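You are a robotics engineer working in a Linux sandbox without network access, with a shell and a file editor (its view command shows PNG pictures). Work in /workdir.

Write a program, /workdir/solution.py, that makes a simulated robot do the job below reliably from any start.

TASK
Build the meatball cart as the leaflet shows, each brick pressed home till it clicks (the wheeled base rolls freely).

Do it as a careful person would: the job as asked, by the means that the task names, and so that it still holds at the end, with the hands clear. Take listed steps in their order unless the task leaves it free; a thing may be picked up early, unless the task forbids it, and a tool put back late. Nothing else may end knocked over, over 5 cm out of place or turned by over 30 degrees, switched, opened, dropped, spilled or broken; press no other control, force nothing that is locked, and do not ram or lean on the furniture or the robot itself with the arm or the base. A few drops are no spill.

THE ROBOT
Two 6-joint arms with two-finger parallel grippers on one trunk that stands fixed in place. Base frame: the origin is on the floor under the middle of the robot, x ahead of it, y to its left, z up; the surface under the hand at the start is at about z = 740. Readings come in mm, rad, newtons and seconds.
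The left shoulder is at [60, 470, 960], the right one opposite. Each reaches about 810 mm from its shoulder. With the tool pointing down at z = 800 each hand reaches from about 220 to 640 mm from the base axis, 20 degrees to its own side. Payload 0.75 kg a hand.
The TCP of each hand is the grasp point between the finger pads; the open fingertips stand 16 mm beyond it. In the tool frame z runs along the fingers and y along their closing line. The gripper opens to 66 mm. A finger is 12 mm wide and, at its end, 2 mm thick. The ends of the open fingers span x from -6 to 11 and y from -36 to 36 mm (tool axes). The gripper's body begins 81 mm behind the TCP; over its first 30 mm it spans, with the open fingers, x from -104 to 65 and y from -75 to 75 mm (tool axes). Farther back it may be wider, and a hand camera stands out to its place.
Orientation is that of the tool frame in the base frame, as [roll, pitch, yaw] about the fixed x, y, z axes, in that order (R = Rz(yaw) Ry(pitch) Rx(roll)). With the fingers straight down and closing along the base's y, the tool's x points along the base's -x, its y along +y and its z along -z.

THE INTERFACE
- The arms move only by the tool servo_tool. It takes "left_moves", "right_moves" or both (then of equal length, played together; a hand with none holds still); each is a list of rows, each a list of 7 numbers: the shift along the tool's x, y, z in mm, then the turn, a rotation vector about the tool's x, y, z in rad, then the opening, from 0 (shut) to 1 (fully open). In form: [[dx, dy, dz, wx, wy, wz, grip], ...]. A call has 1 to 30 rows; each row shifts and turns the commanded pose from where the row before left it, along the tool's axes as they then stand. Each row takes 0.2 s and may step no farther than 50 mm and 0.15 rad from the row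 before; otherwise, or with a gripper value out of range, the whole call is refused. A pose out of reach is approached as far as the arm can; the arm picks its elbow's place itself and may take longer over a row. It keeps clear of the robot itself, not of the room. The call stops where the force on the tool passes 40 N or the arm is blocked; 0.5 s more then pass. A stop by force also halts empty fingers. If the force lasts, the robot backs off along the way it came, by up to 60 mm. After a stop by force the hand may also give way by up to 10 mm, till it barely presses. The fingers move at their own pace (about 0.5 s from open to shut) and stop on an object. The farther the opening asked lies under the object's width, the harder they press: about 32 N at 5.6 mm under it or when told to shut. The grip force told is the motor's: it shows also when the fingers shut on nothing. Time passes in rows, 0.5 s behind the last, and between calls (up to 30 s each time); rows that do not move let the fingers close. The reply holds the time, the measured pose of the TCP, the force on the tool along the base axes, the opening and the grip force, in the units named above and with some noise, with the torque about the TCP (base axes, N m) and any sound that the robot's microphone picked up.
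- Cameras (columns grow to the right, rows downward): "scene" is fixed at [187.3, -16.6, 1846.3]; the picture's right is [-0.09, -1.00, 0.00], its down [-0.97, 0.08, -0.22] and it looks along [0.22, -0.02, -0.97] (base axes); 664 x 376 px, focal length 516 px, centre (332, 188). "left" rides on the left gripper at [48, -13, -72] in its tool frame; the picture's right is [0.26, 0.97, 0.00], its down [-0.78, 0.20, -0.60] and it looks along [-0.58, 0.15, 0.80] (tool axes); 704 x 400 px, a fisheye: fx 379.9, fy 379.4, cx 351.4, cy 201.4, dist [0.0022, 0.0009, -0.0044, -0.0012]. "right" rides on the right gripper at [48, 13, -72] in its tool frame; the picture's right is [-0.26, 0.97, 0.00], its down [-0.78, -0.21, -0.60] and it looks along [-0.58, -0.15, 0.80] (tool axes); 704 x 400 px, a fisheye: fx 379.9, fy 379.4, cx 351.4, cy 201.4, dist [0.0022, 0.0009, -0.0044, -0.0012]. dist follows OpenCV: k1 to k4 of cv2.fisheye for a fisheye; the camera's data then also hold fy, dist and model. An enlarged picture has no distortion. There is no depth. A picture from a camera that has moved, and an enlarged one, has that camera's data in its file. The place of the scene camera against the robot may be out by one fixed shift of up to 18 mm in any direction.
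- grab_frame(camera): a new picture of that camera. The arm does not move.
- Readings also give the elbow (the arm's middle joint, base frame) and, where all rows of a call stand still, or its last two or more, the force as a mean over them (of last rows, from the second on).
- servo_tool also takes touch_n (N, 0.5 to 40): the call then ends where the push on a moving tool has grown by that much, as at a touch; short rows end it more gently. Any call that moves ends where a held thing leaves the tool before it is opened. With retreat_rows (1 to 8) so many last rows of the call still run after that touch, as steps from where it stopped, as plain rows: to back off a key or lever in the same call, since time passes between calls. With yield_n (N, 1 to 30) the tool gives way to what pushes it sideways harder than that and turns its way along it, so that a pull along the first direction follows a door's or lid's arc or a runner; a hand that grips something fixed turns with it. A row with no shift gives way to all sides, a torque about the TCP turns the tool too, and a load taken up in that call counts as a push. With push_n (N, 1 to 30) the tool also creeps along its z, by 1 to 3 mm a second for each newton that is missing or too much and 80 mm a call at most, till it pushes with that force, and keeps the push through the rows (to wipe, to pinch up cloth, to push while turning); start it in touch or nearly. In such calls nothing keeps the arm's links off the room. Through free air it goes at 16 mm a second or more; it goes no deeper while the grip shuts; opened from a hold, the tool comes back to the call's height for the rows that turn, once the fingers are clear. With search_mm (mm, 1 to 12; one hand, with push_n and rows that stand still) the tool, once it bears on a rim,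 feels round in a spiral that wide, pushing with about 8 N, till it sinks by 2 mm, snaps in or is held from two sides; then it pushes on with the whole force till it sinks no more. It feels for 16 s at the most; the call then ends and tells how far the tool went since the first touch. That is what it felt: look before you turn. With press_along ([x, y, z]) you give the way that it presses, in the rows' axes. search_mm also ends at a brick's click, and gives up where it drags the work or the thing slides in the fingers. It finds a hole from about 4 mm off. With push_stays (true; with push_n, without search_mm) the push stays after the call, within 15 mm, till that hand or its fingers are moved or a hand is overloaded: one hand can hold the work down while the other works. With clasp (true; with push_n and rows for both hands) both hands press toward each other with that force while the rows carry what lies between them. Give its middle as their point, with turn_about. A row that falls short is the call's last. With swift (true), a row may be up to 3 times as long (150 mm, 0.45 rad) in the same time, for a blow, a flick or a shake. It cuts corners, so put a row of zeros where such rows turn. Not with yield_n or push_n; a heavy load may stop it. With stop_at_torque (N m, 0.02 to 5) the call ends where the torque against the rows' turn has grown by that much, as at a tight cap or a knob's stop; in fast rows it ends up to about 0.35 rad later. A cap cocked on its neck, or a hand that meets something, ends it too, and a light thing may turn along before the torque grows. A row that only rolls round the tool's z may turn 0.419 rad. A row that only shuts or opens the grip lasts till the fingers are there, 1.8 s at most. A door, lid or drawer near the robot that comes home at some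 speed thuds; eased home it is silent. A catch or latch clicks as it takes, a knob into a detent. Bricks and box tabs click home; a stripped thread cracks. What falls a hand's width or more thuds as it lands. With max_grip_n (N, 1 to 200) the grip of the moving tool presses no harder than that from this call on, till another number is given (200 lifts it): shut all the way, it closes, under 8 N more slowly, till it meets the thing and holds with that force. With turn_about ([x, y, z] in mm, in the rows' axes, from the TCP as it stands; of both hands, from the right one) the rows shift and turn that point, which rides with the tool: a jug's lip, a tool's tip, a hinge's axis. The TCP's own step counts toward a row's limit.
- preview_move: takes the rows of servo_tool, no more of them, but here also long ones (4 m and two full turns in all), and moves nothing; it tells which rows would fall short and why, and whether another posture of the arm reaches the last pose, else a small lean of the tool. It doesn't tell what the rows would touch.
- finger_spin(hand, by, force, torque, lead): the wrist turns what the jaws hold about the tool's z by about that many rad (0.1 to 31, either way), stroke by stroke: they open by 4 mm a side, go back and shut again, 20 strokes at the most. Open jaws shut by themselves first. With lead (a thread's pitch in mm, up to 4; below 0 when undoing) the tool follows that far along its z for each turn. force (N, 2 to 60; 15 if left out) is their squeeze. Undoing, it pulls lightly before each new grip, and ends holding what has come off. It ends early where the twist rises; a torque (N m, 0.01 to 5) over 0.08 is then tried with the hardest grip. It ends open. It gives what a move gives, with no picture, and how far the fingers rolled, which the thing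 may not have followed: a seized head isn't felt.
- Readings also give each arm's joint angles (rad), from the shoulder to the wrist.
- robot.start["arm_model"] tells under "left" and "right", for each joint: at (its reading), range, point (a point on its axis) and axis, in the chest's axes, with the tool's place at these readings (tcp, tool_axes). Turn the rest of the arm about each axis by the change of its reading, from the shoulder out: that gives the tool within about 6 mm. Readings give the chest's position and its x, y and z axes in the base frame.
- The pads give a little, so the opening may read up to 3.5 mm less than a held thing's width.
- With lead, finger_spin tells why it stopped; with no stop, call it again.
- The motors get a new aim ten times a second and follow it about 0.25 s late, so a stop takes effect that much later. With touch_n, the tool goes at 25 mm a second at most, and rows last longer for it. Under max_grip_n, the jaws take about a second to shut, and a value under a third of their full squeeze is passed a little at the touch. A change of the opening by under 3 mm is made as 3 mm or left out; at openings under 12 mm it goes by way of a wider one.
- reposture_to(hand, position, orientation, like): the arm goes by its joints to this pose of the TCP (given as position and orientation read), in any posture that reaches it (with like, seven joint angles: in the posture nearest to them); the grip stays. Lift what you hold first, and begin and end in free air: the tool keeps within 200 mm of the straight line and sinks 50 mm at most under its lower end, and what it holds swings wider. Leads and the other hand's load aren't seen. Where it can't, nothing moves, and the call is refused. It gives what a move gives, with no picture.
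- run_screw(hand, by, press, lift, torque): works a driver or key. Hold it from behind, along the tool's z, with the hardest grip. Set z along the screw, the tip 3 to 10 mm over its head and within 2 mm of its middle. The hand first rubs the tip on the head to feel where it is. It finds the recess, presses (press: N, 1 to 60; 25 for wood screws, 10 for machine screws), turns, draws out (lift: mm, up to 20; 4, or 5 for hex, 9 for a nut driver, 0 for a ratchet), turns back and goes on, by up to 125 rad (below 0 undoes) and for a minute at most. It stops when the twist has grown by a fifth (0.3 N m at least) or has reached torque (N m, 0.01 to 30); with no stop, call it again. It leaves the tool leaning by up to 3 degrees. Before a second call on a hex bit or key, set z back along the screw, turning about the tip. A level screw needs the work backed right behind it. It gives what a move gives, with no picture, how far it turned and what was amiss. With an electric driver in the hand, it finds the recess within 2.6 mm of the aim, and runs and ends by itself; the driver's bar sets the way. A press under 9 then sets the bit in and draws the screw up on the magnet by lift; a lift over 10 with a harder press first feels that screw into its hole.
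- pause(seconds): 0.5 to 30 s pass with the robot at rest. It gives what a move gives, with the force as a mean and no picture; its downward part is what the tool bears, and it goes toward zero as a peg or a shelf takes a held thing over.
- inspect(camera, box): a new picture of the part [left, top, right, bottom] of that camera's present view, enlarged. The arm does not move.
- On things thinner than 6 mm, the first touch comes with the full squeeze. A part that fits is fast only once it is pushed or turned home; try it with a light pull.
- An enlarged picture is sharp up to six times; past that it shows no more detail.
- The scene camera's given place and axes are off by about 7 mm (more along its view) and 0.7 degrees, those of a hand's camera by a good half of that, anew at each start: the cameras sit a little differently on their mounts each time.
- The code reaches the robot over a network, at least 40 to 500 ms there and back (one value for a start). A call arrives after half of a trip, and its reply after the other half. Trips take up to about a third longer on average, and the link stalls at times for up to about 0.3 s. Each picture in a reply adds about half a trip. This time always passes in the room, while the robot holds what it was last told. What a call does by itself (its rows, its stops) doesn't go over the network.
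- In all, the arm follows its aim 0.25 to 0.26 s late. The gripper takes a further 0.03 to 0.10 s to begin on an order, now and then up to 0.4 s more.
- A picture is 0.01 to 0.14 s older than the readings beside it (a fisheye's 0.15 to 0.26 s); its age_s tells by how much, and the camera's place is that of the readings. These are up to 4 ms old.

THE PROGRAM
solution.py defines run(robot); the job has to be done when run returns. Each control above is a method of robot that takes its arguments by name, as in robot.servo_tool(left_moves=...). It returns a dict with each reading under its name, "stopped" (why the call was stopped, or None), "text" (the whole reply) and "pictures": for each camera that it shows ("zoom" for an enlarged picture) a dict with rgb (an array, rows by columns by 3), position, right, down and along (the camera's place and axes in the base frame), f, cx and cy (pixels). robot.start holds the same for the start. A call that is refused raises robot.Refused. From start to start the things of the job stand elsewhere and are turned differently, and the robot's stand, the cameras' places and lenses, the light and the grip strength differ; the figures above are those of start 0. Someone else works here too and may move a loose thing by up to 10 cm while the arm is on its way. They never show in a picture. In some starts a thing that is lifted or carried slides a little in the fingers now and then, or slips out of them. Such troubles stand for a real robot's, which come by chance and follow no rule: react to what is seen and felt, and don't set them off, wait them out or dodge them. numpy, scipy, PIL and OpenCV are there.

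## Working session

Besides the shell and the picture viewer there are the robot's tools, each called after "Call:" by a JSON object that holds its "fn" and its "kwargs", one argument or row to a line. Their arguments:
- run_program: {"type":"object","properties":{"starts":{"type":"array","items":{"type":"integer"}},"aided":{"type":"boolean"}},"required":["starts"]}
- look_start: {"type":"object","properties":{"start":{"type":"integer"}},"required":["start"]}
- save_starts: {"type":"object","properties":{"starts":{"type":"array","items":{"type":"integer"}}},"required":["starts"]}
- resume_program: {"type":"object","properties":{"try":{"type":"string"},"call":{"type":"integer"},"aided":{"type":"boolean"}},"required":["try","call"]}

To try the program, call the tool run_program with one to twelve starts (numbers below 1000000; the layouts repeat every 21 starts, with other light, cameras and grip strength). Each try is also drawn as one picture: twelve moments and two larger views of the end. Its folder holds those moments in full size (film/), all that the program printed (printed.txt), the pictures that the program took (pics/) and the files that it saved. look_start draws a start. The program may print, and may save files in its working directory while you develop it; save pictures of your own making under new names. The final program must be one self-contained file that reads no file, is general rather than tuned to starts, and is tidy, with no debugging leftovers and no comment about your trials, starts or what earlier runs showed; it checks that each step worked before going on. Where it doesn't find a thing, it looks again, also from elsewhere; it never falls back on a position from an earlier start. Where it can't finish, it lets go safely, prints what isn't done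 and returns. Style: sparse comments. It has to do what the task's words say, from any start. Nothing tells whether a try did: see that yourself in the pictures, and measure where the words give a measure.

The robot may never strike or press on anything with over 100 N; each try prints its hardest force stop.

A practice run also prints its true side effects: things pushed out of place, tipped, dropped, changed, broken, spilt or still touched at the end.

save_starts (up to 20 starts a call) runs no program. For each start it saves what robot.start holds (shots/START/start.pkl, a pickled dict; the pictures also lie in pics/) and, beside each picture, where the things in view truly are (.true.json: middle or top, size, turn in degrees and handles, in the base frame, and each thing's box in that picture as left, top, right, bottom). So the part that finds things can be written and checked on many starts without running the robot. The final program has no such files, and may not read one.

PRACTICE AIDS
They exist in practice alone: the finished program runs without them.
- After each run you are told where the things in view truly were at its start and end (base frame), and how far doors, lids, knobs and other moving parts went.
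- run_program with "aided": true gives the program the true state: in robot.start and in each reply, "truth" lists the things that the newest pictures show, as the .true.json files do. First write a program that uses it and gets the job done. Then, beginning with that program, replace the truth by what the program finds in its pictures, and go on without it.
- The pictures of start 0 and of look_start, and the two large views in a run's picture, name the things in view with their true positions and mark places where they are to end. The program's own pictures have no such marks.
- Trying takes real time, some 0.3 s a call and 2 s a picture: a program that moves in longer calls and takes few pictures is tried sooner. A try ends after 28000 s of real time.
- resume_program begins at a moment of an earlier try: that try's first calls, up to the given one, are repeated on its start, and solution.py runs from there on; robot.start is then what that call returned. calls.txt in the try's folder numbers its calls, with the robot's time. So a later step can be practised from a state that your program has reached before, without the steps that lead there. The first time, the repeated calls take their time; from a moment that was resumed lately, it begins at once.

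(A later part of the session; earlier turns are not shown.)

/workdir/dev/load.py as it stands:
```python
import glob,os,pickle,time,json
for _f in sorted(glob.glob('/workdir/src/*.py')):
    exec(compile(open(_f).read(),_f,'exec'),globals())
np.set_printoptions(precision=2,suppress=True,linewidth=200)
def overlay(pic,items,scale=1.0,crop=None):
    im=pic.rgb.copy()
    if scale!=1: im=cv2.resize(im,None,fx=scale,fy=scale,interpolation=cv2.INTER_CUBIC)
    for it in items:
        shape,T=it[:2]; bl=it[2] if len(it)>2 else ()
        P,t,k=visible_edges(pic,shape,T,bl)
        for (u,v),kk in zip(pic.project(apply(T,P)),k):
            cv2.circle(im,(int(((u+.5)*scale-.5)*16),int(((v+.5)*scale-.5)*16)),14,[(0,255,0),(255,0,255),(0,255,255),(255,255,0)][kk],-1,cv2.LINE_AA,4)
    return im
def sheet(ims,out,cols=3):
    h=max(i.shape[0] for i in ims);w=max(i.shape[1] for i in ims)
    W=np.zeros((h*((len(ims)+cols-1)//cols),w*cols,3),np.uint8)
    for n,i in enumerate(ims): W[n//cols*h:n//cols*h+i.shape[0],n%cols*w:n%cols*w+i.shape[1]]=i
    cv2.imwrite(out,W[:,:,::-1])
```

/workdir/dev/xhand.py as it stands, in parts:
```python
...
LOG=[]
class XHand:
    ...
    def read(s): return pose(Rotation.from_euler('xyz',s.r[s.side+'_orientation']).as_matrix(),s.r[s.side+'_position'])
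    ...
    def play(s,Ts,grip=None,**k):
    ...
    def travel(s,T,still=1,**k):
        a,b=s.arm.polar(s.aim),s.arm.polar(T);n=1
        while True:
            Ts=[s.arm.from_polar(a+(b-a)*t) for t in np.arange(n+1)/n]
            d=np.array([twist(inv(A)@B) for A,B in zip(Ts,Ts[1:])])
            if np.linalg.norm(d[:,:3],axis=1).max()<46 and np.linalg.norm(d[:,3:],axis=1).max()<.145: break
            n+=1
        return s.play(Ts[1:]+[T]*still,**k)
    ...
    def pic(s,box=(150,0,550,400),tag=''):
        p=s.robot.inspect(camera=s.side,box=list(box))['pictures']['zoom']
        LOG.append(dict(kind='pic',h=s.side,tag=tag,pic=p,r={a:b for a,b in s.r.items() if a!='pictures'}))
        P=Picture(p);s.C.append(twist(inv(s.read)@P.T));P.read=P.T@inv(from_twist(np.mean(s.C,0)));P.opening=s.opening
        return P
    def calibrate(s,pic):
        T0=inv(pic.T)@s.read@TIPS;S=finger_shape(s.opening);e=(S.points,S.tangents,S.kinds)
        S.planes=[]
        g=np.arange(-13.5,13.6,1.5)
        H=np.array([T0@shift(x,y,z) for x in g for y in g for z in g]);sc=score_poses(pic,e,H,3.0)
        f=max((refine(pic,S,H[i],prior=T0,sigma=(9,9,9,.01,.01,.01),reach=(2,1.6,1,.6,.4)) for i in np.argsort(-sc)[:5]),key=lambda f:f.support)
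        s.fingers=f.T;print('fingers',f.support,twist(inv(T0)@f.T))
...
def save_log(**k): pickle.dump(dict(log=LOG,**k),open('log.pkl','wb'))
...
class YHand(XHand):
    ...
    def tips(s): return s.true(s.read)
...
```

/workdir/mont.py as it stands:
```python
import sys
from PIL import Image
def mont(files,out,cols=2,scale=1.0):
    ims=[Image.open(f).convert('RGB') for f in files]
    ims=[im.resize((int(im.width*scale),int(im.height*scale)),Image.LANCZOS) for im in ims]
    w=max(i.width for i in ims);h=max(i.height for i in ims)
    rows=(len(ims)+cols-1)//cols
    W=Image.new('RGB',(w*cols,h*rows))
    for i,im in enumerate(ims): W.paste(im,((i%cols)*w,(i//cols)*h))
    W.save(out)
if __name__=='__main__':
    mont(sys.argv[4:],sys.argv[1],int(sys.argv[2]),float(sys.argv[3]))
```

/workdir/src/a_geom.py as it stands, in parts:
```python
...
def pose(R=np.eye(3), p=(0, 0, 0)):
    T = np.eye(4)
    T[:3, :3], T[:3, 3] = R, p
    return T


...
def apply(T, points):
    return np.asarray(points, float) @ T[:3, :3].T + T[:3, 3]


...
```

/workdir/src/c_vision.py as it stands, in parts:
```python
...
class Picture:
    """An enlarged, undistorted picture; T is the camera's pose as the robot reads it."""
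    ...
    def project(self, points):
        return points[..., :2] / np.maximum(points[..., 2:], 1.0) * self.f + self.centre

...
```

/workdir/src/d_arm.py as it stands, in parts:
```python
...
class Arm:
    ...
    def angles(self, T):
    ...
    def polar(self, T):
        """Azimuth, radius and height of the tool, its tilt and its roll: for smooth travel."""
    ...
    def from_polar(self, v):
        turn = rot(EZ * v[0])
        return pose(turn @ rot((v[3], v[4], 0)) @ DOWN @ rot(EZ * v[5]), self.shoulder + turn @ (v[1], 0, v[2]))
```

View /tmp/s.png

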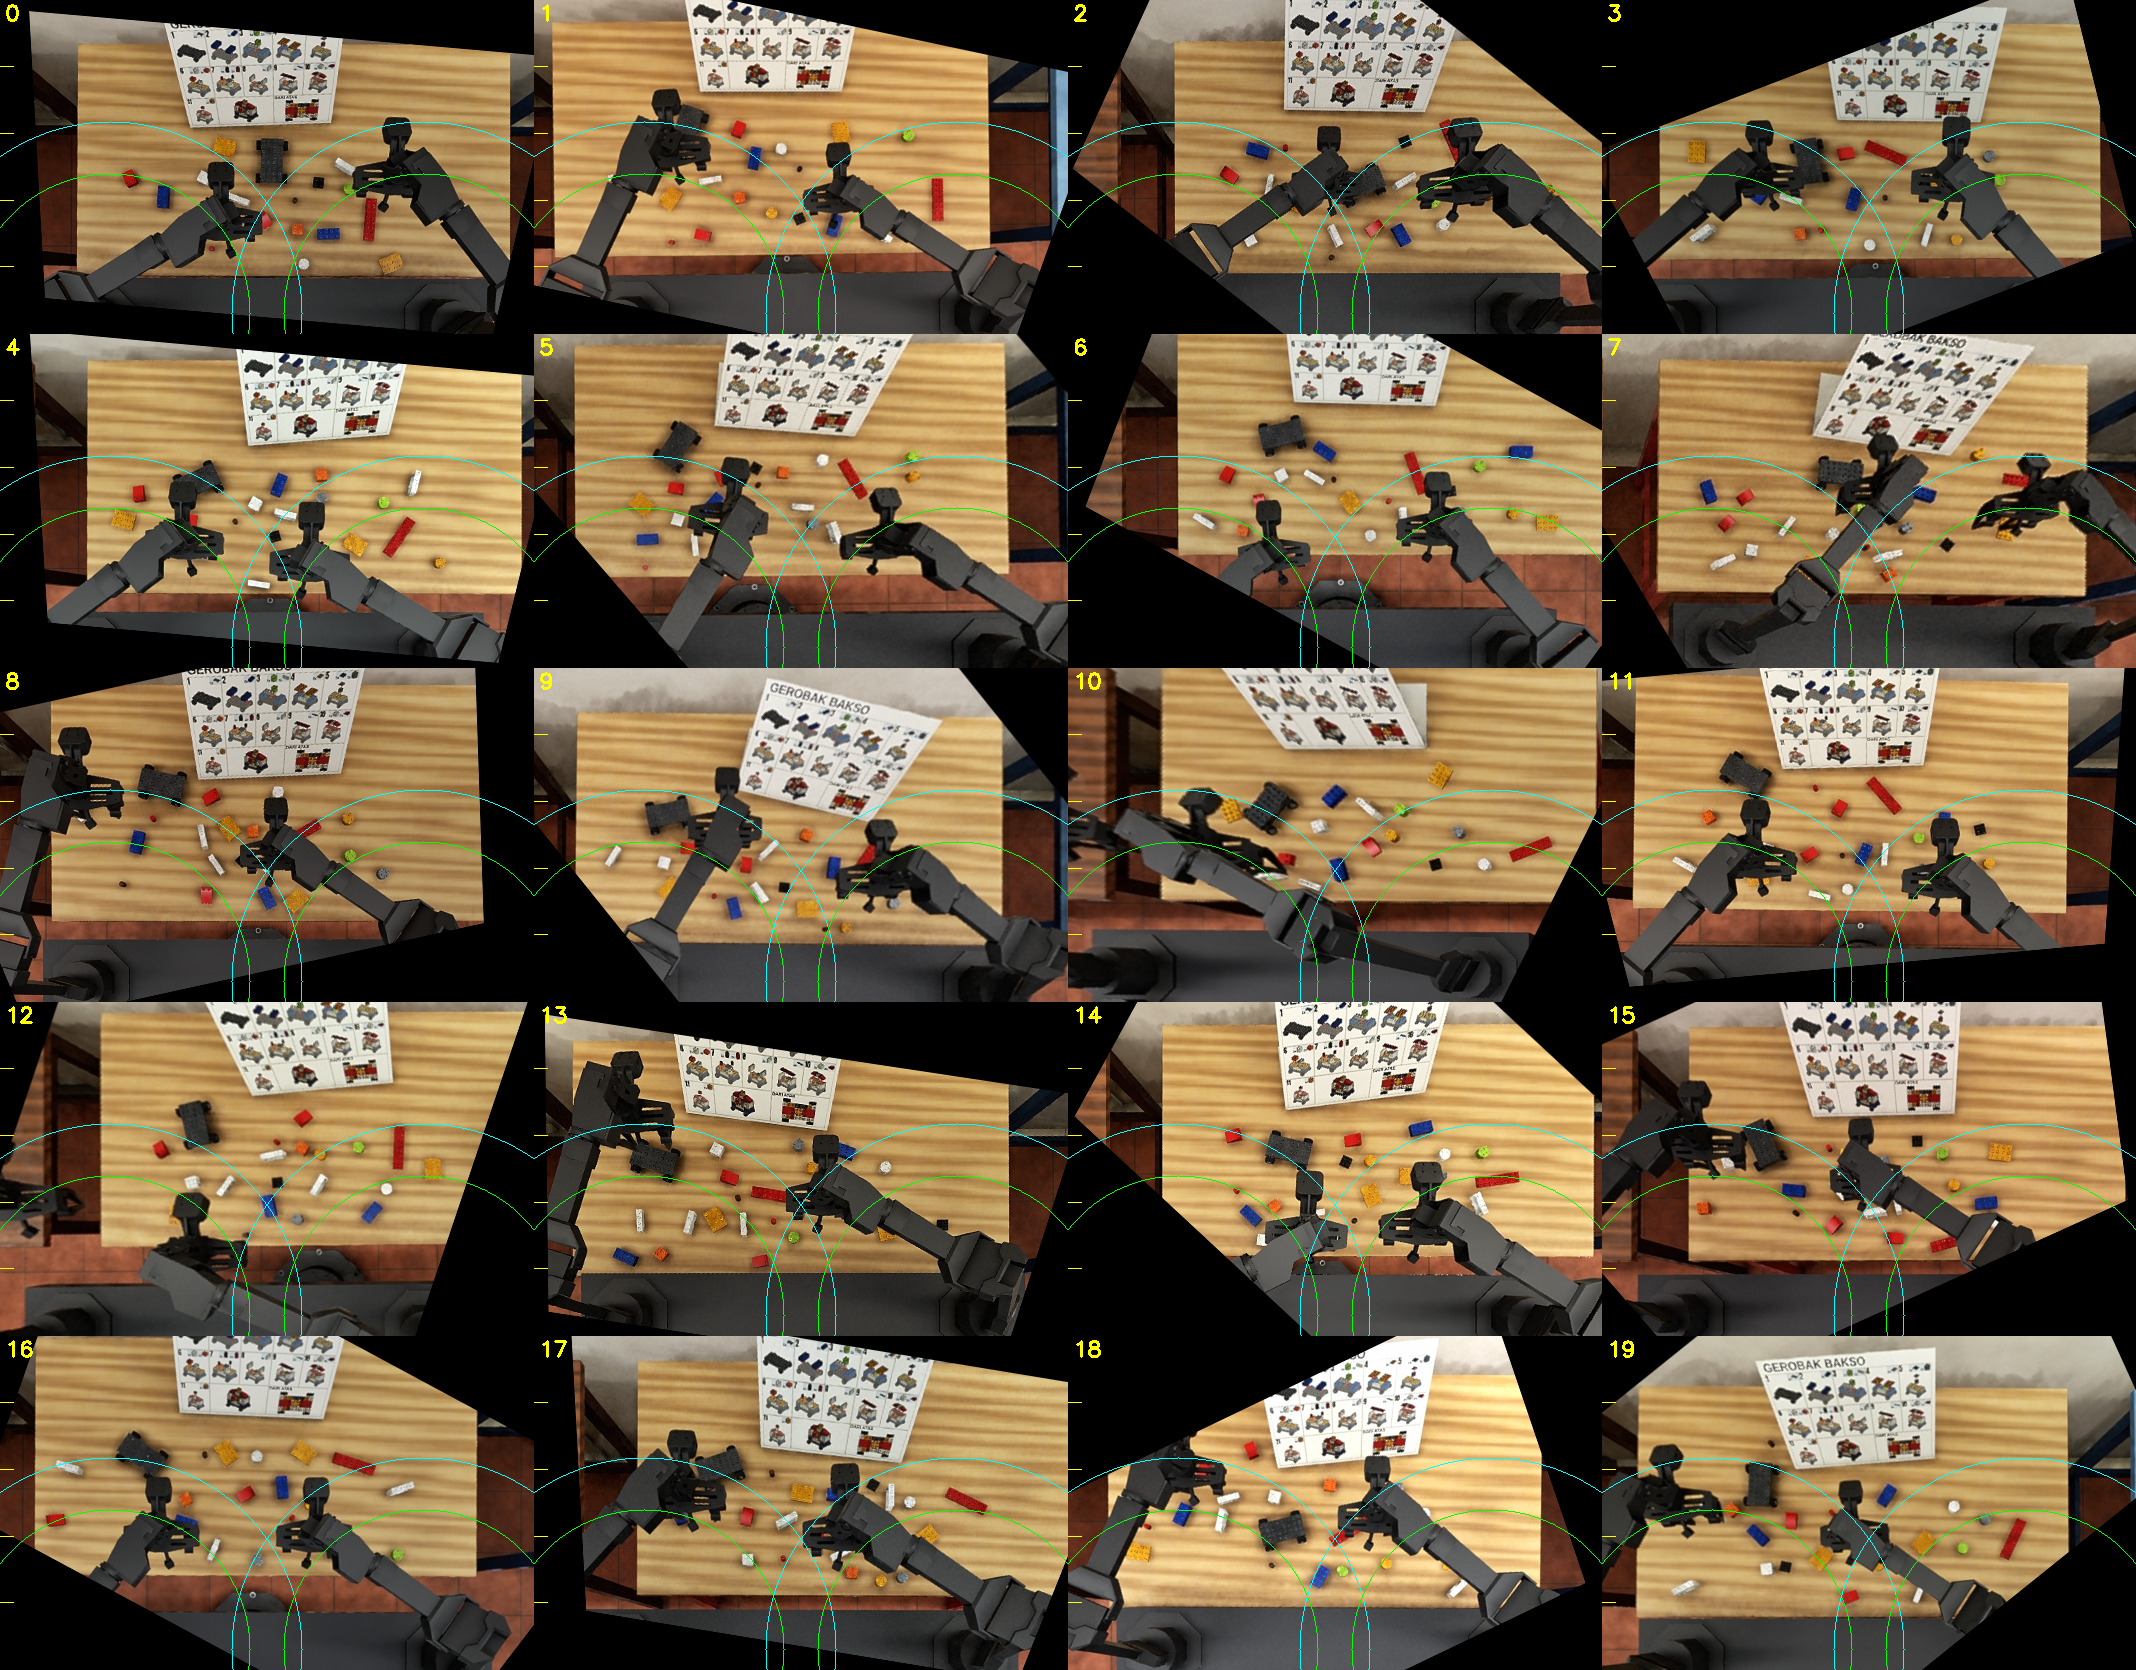

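```bash
cd /workdir && cat > solution.py <<'E'
exec(open('/workdir/dev/load.py').read()); exec(open('/workdir/dev/xhand.py').read())
def run(robot):
    try: main(robot)
    finally: save_log(fingers={h.side:h.fingers for h in H})
H=[]
def main(robot):
    L,R=YHand(robot,'left'),YHand(robot,'right');H.extend([L,R])
    L.dq=np.array([12,-5,7,-51,-19,68])*1e-3;R.dq=np.array([-14,-7,9,46,-11,-16])*1e-3
    R.travel(R.arm.from_polar([-.2,380,40,0,0,0]))
    h=L;h.calibrate(h.pic(tag='fingers'));R.calibrate(R.pic(tag='fingers'))
    for g in (1,0):
        h.travel(h.arm.from_polar([-.6,330,50,0,.35,0]),still=3,grip=g)
        print(h.aim,h.arm.angles(h.aim))
        robot.grab_frame(camera='left')
        h.pic(box=(0,0,400,400),tag='l');h.pic(box=(150,0,550,400),tag='m')
    # the left camera looks level at the right hand
    X=pose(rot(-EZ*np.pi/2)@rot(-EY*.95)@DOWN,(330,160,930))
    h.travel(X,still=2,grip=1)
    for a in (0,np.pi/2,-np.pi/2,2.6):
        R.travel(pose(rot(EZ*a)@DOWN,(330,-120,900)),still=3)
        h.play([h.aim]);h.pic(box=(200,0,500,300),tag='hand');LOG[-1]['other']=R.tips
E
```

```text
(no output)
```

Call:
{"fn": "run_program", "kwargs": {
  "starts": [18]
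}}

```text
start 18: the program ran to its end; ended at 35 s after 25 calls; force stops 0; side effects: none; picture: runs/010_start18/film.png
truly, at the start (base frame, mm): dark grey wheeled base middle [407.0, 156.0, 758.0], turned -76.0 degrees; blue two-by-four brick middle [271.0, 44.0, 752.0], turned 149.0 degrees; blue two-by-four brick middle [455.0, 454.0, 752.0], turned -25.0 degrees; white one-by-four brick middle [503.0, 316.0, 752.0], turned 105.0 degrees; light green round brick middle [288.0, -22.0, 752.0], turned 113.0 degrees; yellow three-by-four building plate middle [324.0, -352.0, 745.0], turned 168.0 degrees; yellow three-by-four building plate middle [343.0, 586.0, 745.0], turned -101.0 degrees; grey round brick middle [534.0, -186.0, 752.0], turned -175.0 degrees; black two-by-two building plate middle [391.0, -226.0, 745.0], turned 134.0 degrees; orange two-by-two brick middle [543.0, 17.0, 752.0], turned -99.0 degrees; white round brick middle [459.0, -264.0, 752.0], turned -68.0 degrees; red round brick middle [418.0, 557.0, 752.0], turned -128.0 degrees; brown round brick middle [305.0, 189.0, 752.0], turned 147.0 degrees; white one-by-four window frame middle [434.0, 335.0, 761.0], turned -12.0 degrees; white one-by-four window frame middle [239.0, -362.0, 761.0], turned -46.0 degrees; red two-by-eight building plate middle [408.0, -44.0, 745.0], turned -60.0 degrees
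truly, at the end (base frame, mm): dark grey wheeled base middle [407.0, 156.0, 758.0], turned -76.0 degrees; blue two-by-four brick middle [271.0, 44.0, 752.0], turned 149.0 degrees; blue two-by-four brick middle [455.0, 454.0, 752.0], turned -25.0 degrees; white one-by-four brick middle [503.0, 316.0, 752.0], turned 105.0 degrees; light green round brick middle [288.0, -22.0, 752.0], turned 113.0 degrees; yellow three-by-four building plate middle [324.0, -352.0, 745.0], turned 168.0 degrees; yellow three-by-four building plate middle [343.0, 586.0, 745.0], turned -101.0 degrees; grey round brick middle [534.0, -186.0, 752.0], turned -175.0 degrees; black two-by-two building plate middle [391.0, -226.0, 745.0], turned 134.0 degrees; orange two-by-two brick middle [543.0, 17.0, 752.0], turned -99.0 degrees; white round brick middle [459.0, -264.0, 752.0], turned -68.0 degrees; red round brick middle [418.0, 557.0, 752.0], turned -128.0 degrees; brown round brick middle [305.0, 189.0, 752.0], turned 147.0 degrees; white one-by-four window frame middle [434.0, 335.0, 761.0], turned -12.0 degrees; white one-by-four window frame middle [239.0, -362.0, 761.0], turned -46.0 degrees; red two-by-eight building plate middle [408.0, -44.0, 745.0], turned -60.0 degrees
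fingers 0.9959652562075773 [ 1.81 -2.94 -1.09 -0.   -0.01  0.01]
fingers 0.9558086431661509 [ 1.31 -0.24  1.09 -0.   -0.   -0.01]
[[  -0.78    0.56   -0.28  332.26]
 [   0.53    0.83    0.19  283.67]
 [   0.34    0.     -0.94 1010.  ]
 [   0.      0.      0.      1.  ]] [-0.6   0.34  1.4   0.    1.75  0.  ]
[[  -0.78    0.56   -0.28  332.26]
 [   0.53    0.83    0.19  283.67]
 [   0.34    0.     -0.94 1010.  ]
 [   0.      0.      0.      1.  ]] [-0.6   0.34  1.4   0.    1.75  0.  ]
```

```bash
cd /workdir && ls runs/010_start18/pics/*.png; python3 mont.py /tmp/s.png 3 0.9 $(ls runs/010_start18/pics/*.png | tail -10 | head -6)
cat > dev/t12.py <<'E'
exec(open('/workdir/dev/load.py').read()); exec(open('/workdir/dev/xhand.py').read())
D=pickle.load(open('/workdir/runs/010_start18/log.pkl','rb'))
class Rb: start=pickle.load(open('/workdir/shots/18/start.pkl','rb'))
h=YHand(Rb,'left');h.dq=np.array([12,-5,7,-51,-19,68])*1e-3;h.fingers=D['fingers']['left']
P=[l for l in D['log'] if l['kind']=='pic' and l['h']=='left']
ims=[]
for l in P:
    if l['tag']!='hand': continue
    h.r=l['r'];pic=Picture(l['pic'])
    C0=inv(h.read)@pic.T
    h2=P[0];h.r=h2['r'];Cm=inv(h.read)@Picture(h2['pic']).T;h.r=l['r']
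    cam=h.tips@inv(h.fingers)@inv(Cm)@C0
    T=inv(cam)@l['other']
    ax=int(np.argmin(np.abs(inv(T)[:2,3])))
    u,z=np.meshgrid(np.arange(-150,150,.5),np.arange(-260,20,.5))
    Q=np.zeros(u.shape+(3,));Q[...,ax]=u;Q[...,2]=z
    im=cv2.remap(pic.rgb,pic.project(apply(T,Q)).astype(np.float32),None,cv2.INTER_LINEAR)
    im=(255*(im/255.)**.6).astype(np.uint8)
    for a in range(-150,151,50): cv2.line(im,((a+150)*2,0),((a+150)*2,560),(255,255,0),1)
    for a in range(-250,1,50): cv2.line(im,(0,(a+260)*2),(600,(a+260)*2),(255,255,0),1)
    cv2.putText(im,'xy'[ax]+str(inv(T)[:3,3].round()),(5,20),0,.7,(255,0,0),2);ims.append(im)
sheet(ims,'/tmp/b.png',2)
E
python3 dev/t12.py
```

```text
runs/010_start18/pics/000_left.png
runs/010_start18/pics/000_right.png
runs/010_start18/pics/000_scene.png
runs/010_start18/pics/002_zoom.png
runs/010_start18/pics/003_zoom.png
runs/010_start18/pics/006_left.png
runs/010_start18/pics/007_zoom.png
runs/010_start18/pics/008_zoom.png
runs/010_start18/pics/010_left.png
runs/010_start18/pics/011_zoom.png
runs/010_start18/pics/012_zoom.png
runs/010_start18/pics/017_zoom.png
runs/010_start18/pics/021_zoom.png
runs/010_start18/pics/025_zoom.png
runs/010_start18/pics/030_zoom.png
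```

View /tmp/s.png

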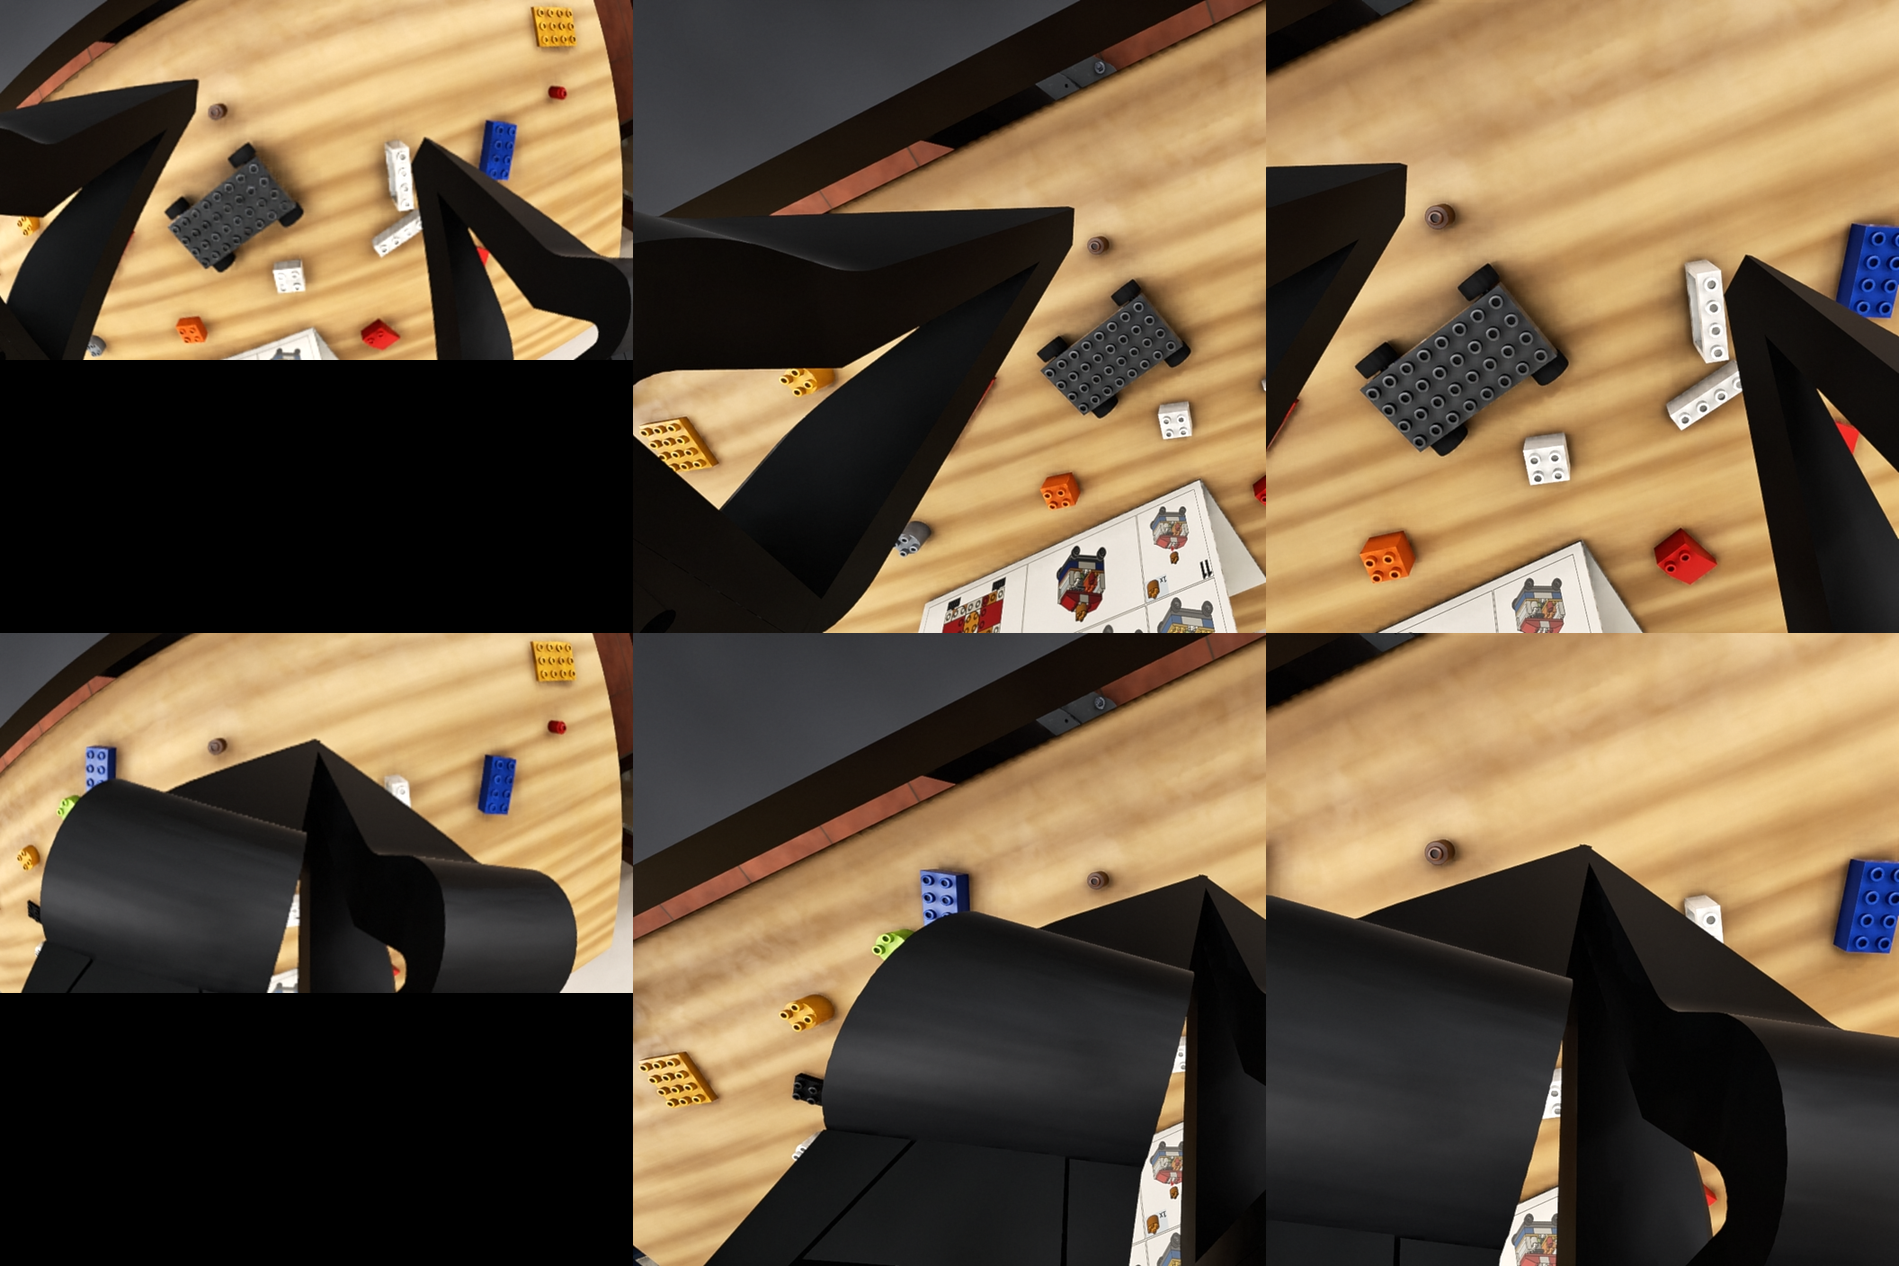

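View /tmp/b.png

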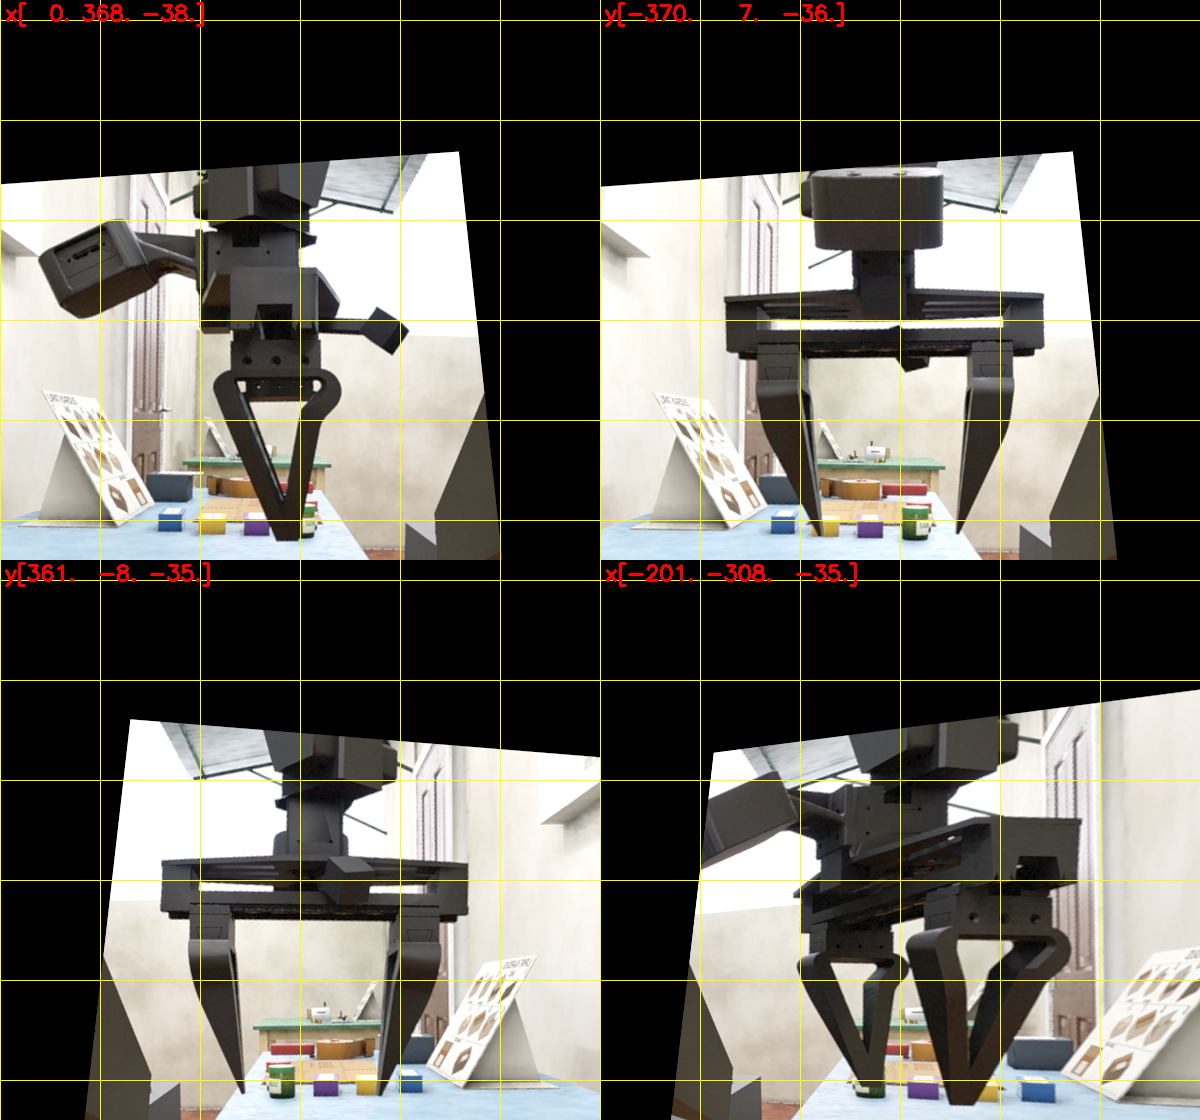

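```bash
cd /workdir && cat > solution.py <<'E'
exec(open('/workdir/dev/load.py').read()); exec(open('/workdir/dev/xhand.py').read())
def run(robot):
    try: main(robot)
    finally: save_log(fingers={h.side:h.fingers for h in H},start={k:v for k,v in robot.start.items() if k!='pictures'})
H=[]
def main(robot):
    t=time.time()
    L,R=YHand(robot,'left'),YHand(robot,'right');H.extend([L,R])
    for h,s in((L,1),(R,-1)):
        v=h.arm.polar(h.aim);h.travel(h.arm.from_polar([v[0],333,97,0,.44,v[5]]),still=0)
        h.travel(h.arm.from_polar([.3*s,333,97,0,.44,0]),still=0)
    for h,s in((L,1),(R,-1)):
        for a in [.3,-.12,-.54,-.92,-1.25]:
            h.travel(h.arm.from_polar([a*s,333,97,0,.44,0]),still=3);h.pic(tag='survey')
        if s>0:
            h.travel(h.arm.from_polar([-.62,400,60,0,-.35,0]),still=3);h.pic(box=(200,20,500,320),tag='leaflet')
        h.travel(h.arm.from_polar([.1*s,333,97,0,.44,0]),still=0)
    print(round(t),round(time.time()))
E
```

```text
(no output)
```

Call:
{"fn": "run_program", "kwargs": {
  "starts": [0,5,6,9,11,16]
}}

```text
start 0: the program ran to its end; ended at 34 s after 28 calls; force stops 0; side effects: none; picture: runs/011_start0/film.png
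truly, at the start (base frame, mm): dark grey wheeled base middle [520.0, -4.0, 758.0], turned 179.0 degrees; blue two-by-four brick middle [307.0, -173.0, 752.0], turned -87.0 degrees; blue two-by-four brick middle [415.0, 317.0, 752.0], turned -3.0 degrees; white one-by-four brick middle [276.0, 293.0, 752.0], turned 94.0 degrees; light green round brick middle [440.0, -232.0, 752.0], turned 150.0 degrees; yellow three-by-four building plate middle [220.0, -361.0, 745.0], turned 111.0 degrees; yellow three-by-four building plate middle [567.0, 137.0, 745.0], turned 76.0 degrees; grey round brick middle [434.0, -513.0, 752.0], turned -97.0 degrees; black two-by-two building plate middle [462.0, -144.0, 745.0], turned 84.0 degrees; orange two-by-two brick middle [320.0, -81.0, 752.0], turned 88.0 degrees; white round brick middle [218.0, -99.0, 752.0], turned 33.0 degrees; red round brick middle [263.0, 174.0, 752.0], turned 104.0 degrees; brown round brick middle [407.0, -73.0, 752.0], turned 11.0 degrees; white one-by-four window frame middle [406.0, 93.0, 761.0], turned -110.0 degrees; white one-by-four window frame middle [503.0, -220.0, 761.0], turned -121.0 degrees; red two-by-eight building plate middle [352.0, -298.0, 745.0], turned -4.0 degrees
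truly, at the end (base frame, mm): dark grey wheeled base middle [520.0, -4.0, 758.0], turned 179.0 degrees; blue two-by-four brick middle [307.0, -173.0, 752.0], turned -87.0 degrees; blue two-by-four brick middle [415.0, 317.0, 752.0], turned -3.0 degrees; white one-by-four brick middle [276.0, 293.0, 752.0], turned 94.0 degrees; light green round brick middle [440.0, -232.0, 752.0], turned 150.0 degrees; yellow three-by-four building plate middle [220.0, -361.0, 745.0], turned 111.0 degrees; yellow three-by-four building plate middle [567.0, 137.0, 745.0], turned 76.0 degrees; grey round brick middle [434.0, -513.0, 752.0], turned -97.0 degrees; black two-by-two building plate middle [462.0, -144.0, 745.0], turned 84.0 degrees; orange two-by-two brick middle [320.0, -81.0, 752.0], turned 88.0 degrees; white round brick middle [218.0, -99.0, 752.0], turned 33.0 degrees; red round brick middle [263.0, 174.0, 752.0], turned 104.0 degrees; brown round brick middle [407.0, -73.0, 752.0], turned 11.0 degrees; white one-by-four window frame middle [406.0, 93.0, 761.0], turned -110.0 degrees; white one-by-four window frame middle [503.0, -220.0, 761.0], turned -121.0 degrees; red two-by-eight building plate middle [352.0, -298.0, 745.0], turned -4.0 degrees
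1798668820 1798668859

start 5: the program ran to its end; ended at 36 s after 28 calls; force stops 0; side effects: none; picture: runs/011_start5/film.png
truly, at the start (base frame, mm): dark grey wheeled base middle [665.0, 373.0, 758.0], turned -33.0 degrees; blue two-by-four brick middle [498.0, 268.0, 752.0], turned -42.0 degrees; blue two-by-four brick middle [392.0, 462.0, 752.0], turned -87.0 degrees; white one-by-four brick middle [483.0, 4.0, 752.0], turned 85.0 degrees; light green round brick middle [632.0, -326.0, 752.0], turned -159.0 degrees; yellow three-by-four building plate middle [365.0, -371.0, 745.0], turned -81.0 degrees; yellow three-by-four building plate middle [497.0, 480.0, 745.0], turned -131.0 degrees; grey round brick middle [434.0, -27.0, 752.0], turned -111.0 degrees; black two-by-two building plate middle [603.0, 139.0, 745.0], turned -121.0 degrees; orange two-by-two brick middle [587.0, 59.0, 752.0], turned -5.0 degrees; white round brick middle [622.0, -56.0, 752.0], turned 79.0 degrees; red round brick middle [308.0, 471.0, 752.0], turned 132.0 degrees; white one-by-four window frame middle [373.0, 323.0, 761.0], turned 5.0 degrees; white one-by-four window frame middle [405.0, -87.0, 761.0], turned 20.0 degrees; red two-by-eight building plate middle [569.0, -152.0, 745.0], turned 30.0 degrees; red two-by-three sloped brick middle [544.0, 377.0, 752.0], turned 78.0 degrees
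truly, at the end (base frame, mm): dark grey wheeled base middle [665.0, 373.0, 758.0], turned -33.0 degrees; blue two-by-four brick middle [498.0, 268.0, 752.0], turned -42.0 degrees; blue two-by-four brick middle [392.0, 462.0, 752.0], turned -87.0 degrees; white one-by-four brick middle [483.0, 4.0, 752.0], turned 85.0 degrees; light green round brick middle [632.0, -326.0, 752.0], turned -159.0 degrees; yellow three-by-four building plate middle [365.0, -371.0, 745.0], turned -81.0 degrees; yellow three-by-four building plate middle [497.0, 480.0, 745.0], turned -131.0 degrees; grey round brick middle [434.0, -27.0, 752.0], turned -111.0 degrees; black two-by-two building plate middle [603.0, 139.0, 745.0], turned -121.0 degrees; orange two-by-two brick middle [587.0, 59.0, 752.0], turned -5.0 degrees; white round brick middle [622.0, -56.0, 752.0], turned 79.0 degrees; red round brick middle [308.0, 471.0, 752.0], turned 132.0 degrees; brown round brick middle [551.0, 134.0, 752.0], turned -42.0 degrees; white one-by-four window frame middle [373.0, 323.0, 761.0], turned 5.0 degrees; white one-by-four window frame middle [405.0, -87.0, 761.0], turned 20.0 degrees; red two-by-eight building plate middle [569.0, -152.0, 745.0], turned 30.0 degrees
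1798668836 1798668875

start 6: the program ran to its end; ended at 39 s after 28 calls; force stops 0; side effects: none; picture: runs/011_start6/film.png
truly, at the start (base frame, mm): dark grey wheeled base middle [682.0, 161.0, 758.0], turned -76.0 degrees; blue two-by-four brick middle [632.0, -543.0, 752.0], turned -91.0 degrees; blue two-by-four brick middle [637.0, 37.0, 752.0], turned -124.0 degrees; white one-by-four brick middle [559.0, 66.0, 752.0], turned -121.0 degrees; light green round brick middle [589.0, -421.0, 752.0], turned 22.0 degrees; yellow three-by-four building plate middle [424.0, -624.0, 745.0], turned -90.0 degrees; yellow three-by-four building plate middle [486.0, -40.0, 745.0], turned 34.0 degrees; grey round brick middle [455.0, -364.0, 752.0], turned -118.0 degrees; black two-by-two building plate middle [519.0, -338.0, 745.0], turned 7.0 degrees; orange two-by-two brick middle [402.0, 280.0, 752.0], turned 83.0 degrees; white round brick middle [387.0, -99.0, 752.0], turned -161.0 degrees; red round brick middle [489.0, -153.0, 752.0], turned 126.0 degrees; brown round brick middle [553.0, 9.0, 752.0], turned -158.0 degrees; white one-by-four window frame middle [428.0, 389.0, 761.0], turned 59.0 degrees; white one-by-four window frame middle [434.0, -195.0, 761.0], turned -176.0 degrees; red two-by-eight building plate middle [572.0, -236.0, 745.0], turned 19.0 degrees
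truly, at the end (base frame, mm): dark grey wheeled base middle [682.0, 161.0, 758.0], turned -76.0 degrees; blue two-by-four brick middle [632.0, -543.0, 752.0], turned -91.0 degrees; blue two-by-four brick middle [637.0, 37.0, 752.0], turned -124.0 degrees; white one-by-four brick middle [559.0, 66.0, 752.0], turned -121.0 degrees; light green round brick middle [589.0, -421.0, 752.0], turned 22.0 degrees; yellow three-by-four building plate middle [424.0, -624.0, 745.0], turned -90.0 degrees; yellow three-by-four building plate middle [486.0, -40.0, 745.0], turned 34.0 degrees; grey round brick middle [455.0, -364.0, 752.0], turned -118.0 degrees; black two-by-two building plate middle [519.0, -338.0, 745.0], turned 7.0 degrees; orange two-by-two brick middle [402.0, 280.0, 752.0], turned 83.0 degrees; white round brick middle [387.0, -99.0, 752.0], turned -161.0 degrees; red round brick middle [489.0, -153.0, 752.0], turned 126.0 degrees; brown round brick middle [553.0, 9.0, 752.0], turned -158.0 degrees; white one-by-four window frame middle [428.0, 389.0, 761.0], turned 59.0 degrees; white one-by-four window frame middle [434.0, -195.0, 761.0], turned -176.0 degrees; red two-by-eight building plate middle [572.0, -236.0, 745.0], turned 19.0 degrees
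1798668821 1798668863

start 9: the program ran to its end; ended at 36 s after 28 calls; force stops 0; side effects: none; picture: runs/011_start9/film.png
truly, at the start (base frame, mm): dark grey wheeled base middle [562.0, 401.0, 758.0], turned -78.0 degrees; blue two-by-four brick middle [409.0, -99.0, 752.0], turned -7.0 degrees; blue two-by-four brick middle [285.0, 200.0, 752.0], turned -165.0 degrees; white one-by-four brick middle [437.0, 564.0, 752.0], turned 148.0 degrees; light green round brick middle [429.0, -377.0, 752.0], turned 68.0 degrees; yellow three-by-four building plate middle [285.0, -22.0, 745.0], turned 91.0 degrees; yellow three-by-four building plate middle [341.0, 396.0, 745.0], turned -48.0 degrees; grey round brick middle [304.0, -279.0, 752.0], turned 131.0 degrees; black two-by-two building plate middle [350.0, 48.0, 745.0], turned 85.0 degrees; orange two-by-two brick middle [507.0, -15.0, 752.0], turned 158.0 degrees; white round brick middle [297.0, -379.0, 752.0], turned 27.0 degrees; red round brick middle [321.0, 261.0, 752.0], turned 48.0 degrees; brown round brick middle [224.0, -75.0, 752.0], turned -160.0 degrees; white one-by-four window frame middle [330.0, 128.0, 761.0], turned -143.0 degrees; white one-by-four window frame middle [458.0, 102.0, 761.0], turned -46.0 degrees; red two-by-eight building plate middle [462.0, -214.0, 745.0], turned -35.0 degrees
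truly, at the end (base frame, mm): dark grey wheeled base middle [562.0, 401.0, 758.0], turned -78.0 degrees; blue two-by-four brick middle [409.0, -99.0, 752.0], turned -7.0 degrees; blue two-by-four brick middle [285.0, 200.0, 752.0], turned -165.0 degrees; white one-by-four brick middle [437.0, 564.0, 752.0], turned 148.0 degrees; light green round brick middle [429.0, -377.0, 752.0], turned 68.0 degrees; yellow three-by-four building plate middle [285.0, -22.0, 745.0], turned 91.0 degrees; yellow three-by-four building plate middle [341.0, 396.0, 745.0], turned -48.0 degrees; grey round brick middle [304.0, -279.0, 752.0], turned 131.0 degrees; black two-by-two building plate middle [350.0, 48.0, 745.0], turned 85.0 degrees; orange two-by-two brick middle [507.0, -15.0, 752.0], turned 158.0 degrees; white round brick middle [297.0, -379.0, 752.0], turned 27.0 degrees; red round brick middle [321.0, 261.0, 752.0], turned 48.0 degrees; brown round brick middle [224.0, -75.0, 752.0], turned -160.0 degrees; white one-by-four window frame middle [330.0, 128.0, 761.0], turned -143.0 degrees; white one-by-four window frame middle [458.0, 102.0, 761.0], turned -46.0 degrees; red two-by-eight building plate middle [462.0, -214.0, 745.0], turned -35.0 degrees
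1798668821 1798668860

start 11: the program ran to its end; ended at 35 s after 28 calls; force stops 0; side effects: none; picture: runs/011_start11/film.png
truly, at the start (base frame, mm): dark grey wheeled base middle [674.0, 346.0, 758.0], turned -120.0 degrees; blue two-by-four brick middle [544.0, -243.0, 752.0], turned -4.0 degrees; blue two-by-four brick middle [448.0, -5.0, 752.0], turned -23.0 degrees; white one-by-four brick middle [325.0, 124.0, 752.0], turned -104.0 degrees; light green round brick middle [498.0, -167.0, 752.0], turned -111.0 degrees; yellow three-by-four building plate middle [400.0, -294.0, 745.0], turned 13.0 degrees; yellow three-by-four building plate middle [377.0, 309.0, 745.0], turned 100.0 degrees; grey round brick middle [406.0, -178.0, 752.0], turned 39.0 degrees; black two-by-two building plate middle [529.0, -353.0, 745.0], turned 14.0 degrees; orange two-by-two brick middle [551.0, 454.0, 752.0], turned 122.0 degrees; white round brick middle [344.0, 41.0, 752.0], turned -110.0 degrees; red round brick middle [643.0, 141.0, 752.0], turned -22.0 degrees; brown round brick middle [444.0, 59.0, 752.0], turned -178.0 degrees; white one-by-four window frame middle [408.0, 513.0, 761.0], turned 61.0 degrees; white one-by-four window frame middle [446.0, -66.0, 761.0], turned 176.0 degrees; red two-by-eight building plate middle [626.0, -64.0, 745.0], turned -138.0 degrees
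truly, at the end (base frame, mm): dark grey wheeled base middle [674.0, 346.0, 758.0], turned -120.0 degrees; blue two-by-four brick middle [544.0, -243.0, 752.0], turned -4.0 degrees; blue two-by-four brick middle [448.0, -5.0, 752.0], turned -23.0 degrees; white one-by-four brick middle [325.0, 124.0, 752.0], turned -104.0 degrees; light green round brick middle [498.0, -167.0, 752.0], turned -111.0 degrees; yellow three-by-four building plate middle [400.0, -294.0, 745.0], turned 13.0 degrees; yellow three-by-four building plate middle [377.0, 309.0, 745.0], turned 100.0 degrees; grey round brick middle [406.0, -178.0, 752.0], turned 39.0 degrees; black two-by-two building plate middle [529.0, -353.0, 745.0], turned 14.0 degrees; orange two-by-two brick middle [551.0, 454.0, 752.0], turned 122.0 degrees; white round brick middle [344.0, 41.0, 752.0], turned -110.0 degrees; red round brick middle [643.0, 141.0, 752.0], turned -22.0 degrees; brown round brick middle [444.0, 59.0, 752.0], turned -178.0 degrees; white one-by-four window frame middle [408.0, 513.0, 761.0], turned 61.0 degrees; white one-by-four window frame middle [446.0, -66.0, 761.0], turned 176.0 degrees; red two-by-eight building plate middle [626.0, -64.0, 745.0], turned -138.0 degrees
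1798668817 1798668857

start 16: the program ran to its end; ended at 34 s after 28 calls; force stops 0; side effects: none; picture: runs/011_start16/film.png
truly, at the start (base frame, mm): dark grey wheeled base middle [625.0, 362.0, 758.0], turned 56.0 degrees; blue two-by-four brick middle [537.0, -45.0, 752.0], turned -175.0 degrees; blue two-by-four brick middle [433.0, 235.0, 752.0], turned -108.0 degrees; white one-by-four brick middle [355.0, 153.0, 752.0], turned 158.0 degrees; light green round brick middle [343.0, -381.0, 752.0], turned -53.0 degrees; yellow three-by-four building plate middle [641.0, -110.0, 745.0], turned 56.0 degrees; yellow three-by-four building plate middle [640.0, 117.0, 745.0], turned 33.0 degrees; grey round brick middle [325.0, 26.0, 752.0], turned -74.0 degrees; black two-by-two building plate middle [348.0, -193.0, 745.0], turned -174.0 degrees; orange two-by-two brick middle [501.0, 236.0, 752.0], turned 121.0 degrees; white round brick middle [625.0, 29.0, 752.0], turned 131.0 degrees; red round brick middle [449.0, -75.0, 752.0], turned -103.0 degrees; brown round brick middle [631.0, 180.0, 752.0], turned 3.0 degrees; white one-by-four window frame middle [588.0, 569.0, 761.0], turned 74.0 degrees; white one-by-four window frame middle [531.0, -385.0, 761.0], turned 108.0 degrees; red two-by-eight building plate middle [609.0, -256.0, 745.0], turned 72.0 degrees
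truly, at the end (base frame, mm): dark grey wheeled base middle [625.0, 362.0, 758.0], turned 56.0 degrees; blue two-by-four brick middle [537.0, -45.0, 752.0], turned -175.0 degrees; blue two-by-four brick middle [433.0, 235.0, 752.0], turned -108.0 degrees; white one-by-four brick middle [355.0, 153.0, 752.0], turned 158.0 degrees; light green round brick middle [343.0, -381.0, 752.0], turned -53.0 degrees; yellow three-by-four building plate middle [641.0, -110.0, 745.0], turned 56.0 degrees; yellow three-by-four building plate middle [640.0, 117.0, 745.0], turned 33.0 degrees; grey round brick middle [325.0, 26.0, 752.0], turned -74.0 degrees; black two-by-two building plate middle [348.0, -193.0, 745.0], turned -174.0 degrees; orange two-by-two brick middle [501.0, 236.0, 752.0], turned 121.0 degrees; white round brick middle [625.0, 29.0, 752.0], turned 131.0 degrees; red round brick middle [449.0, -75.0, 752.0], turned -103.0 degrees; brown round brick middle [631.0, 180.0, 752.0], turned 3.0 degrees; white one-by-four window frame middle [588.0, 569.0, 761.0], turned 74.0 degrees; white one-by-four window frame middle [531.0, -385.0, 761.0], turned 108.0 degrees; red two-by-eight building plate middle [609.0, -256.0, 745.0], turned 72.0 degrees
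1798668833 1798668874
```

```bash
cd /workdir && cat > dev/t13.py <<'E'
exec(open('/workdir/dev/load.py').read())
ims=[]
for s in (0,5,6,9,11,16):
    D=pickle.load(open(f'/workdir/runs/011_start{s}/log.pkl','rb'))
    ims+=[np.rot90(l['pic']['rgb'],2) for l in D['log'] if l.get('tag')=='leaflet']
sheet(ims,'/tmp/a.png',3)
ims=[]
for s in (6,9):
    D=pickle.load(open(f'/workdir/runs/011_start{s}/log.pkl','rb'))
    ims+=[cv2.resize(l['pic']['rgb'],(420,420),interpolation=cv2.INTER_AREA) for l in D['log'] if l.get('tag')=='survey']
sheet(ims,'/tmp/b.png',5)
E
python3 dev/t13.py
```

```text
(no output)
```

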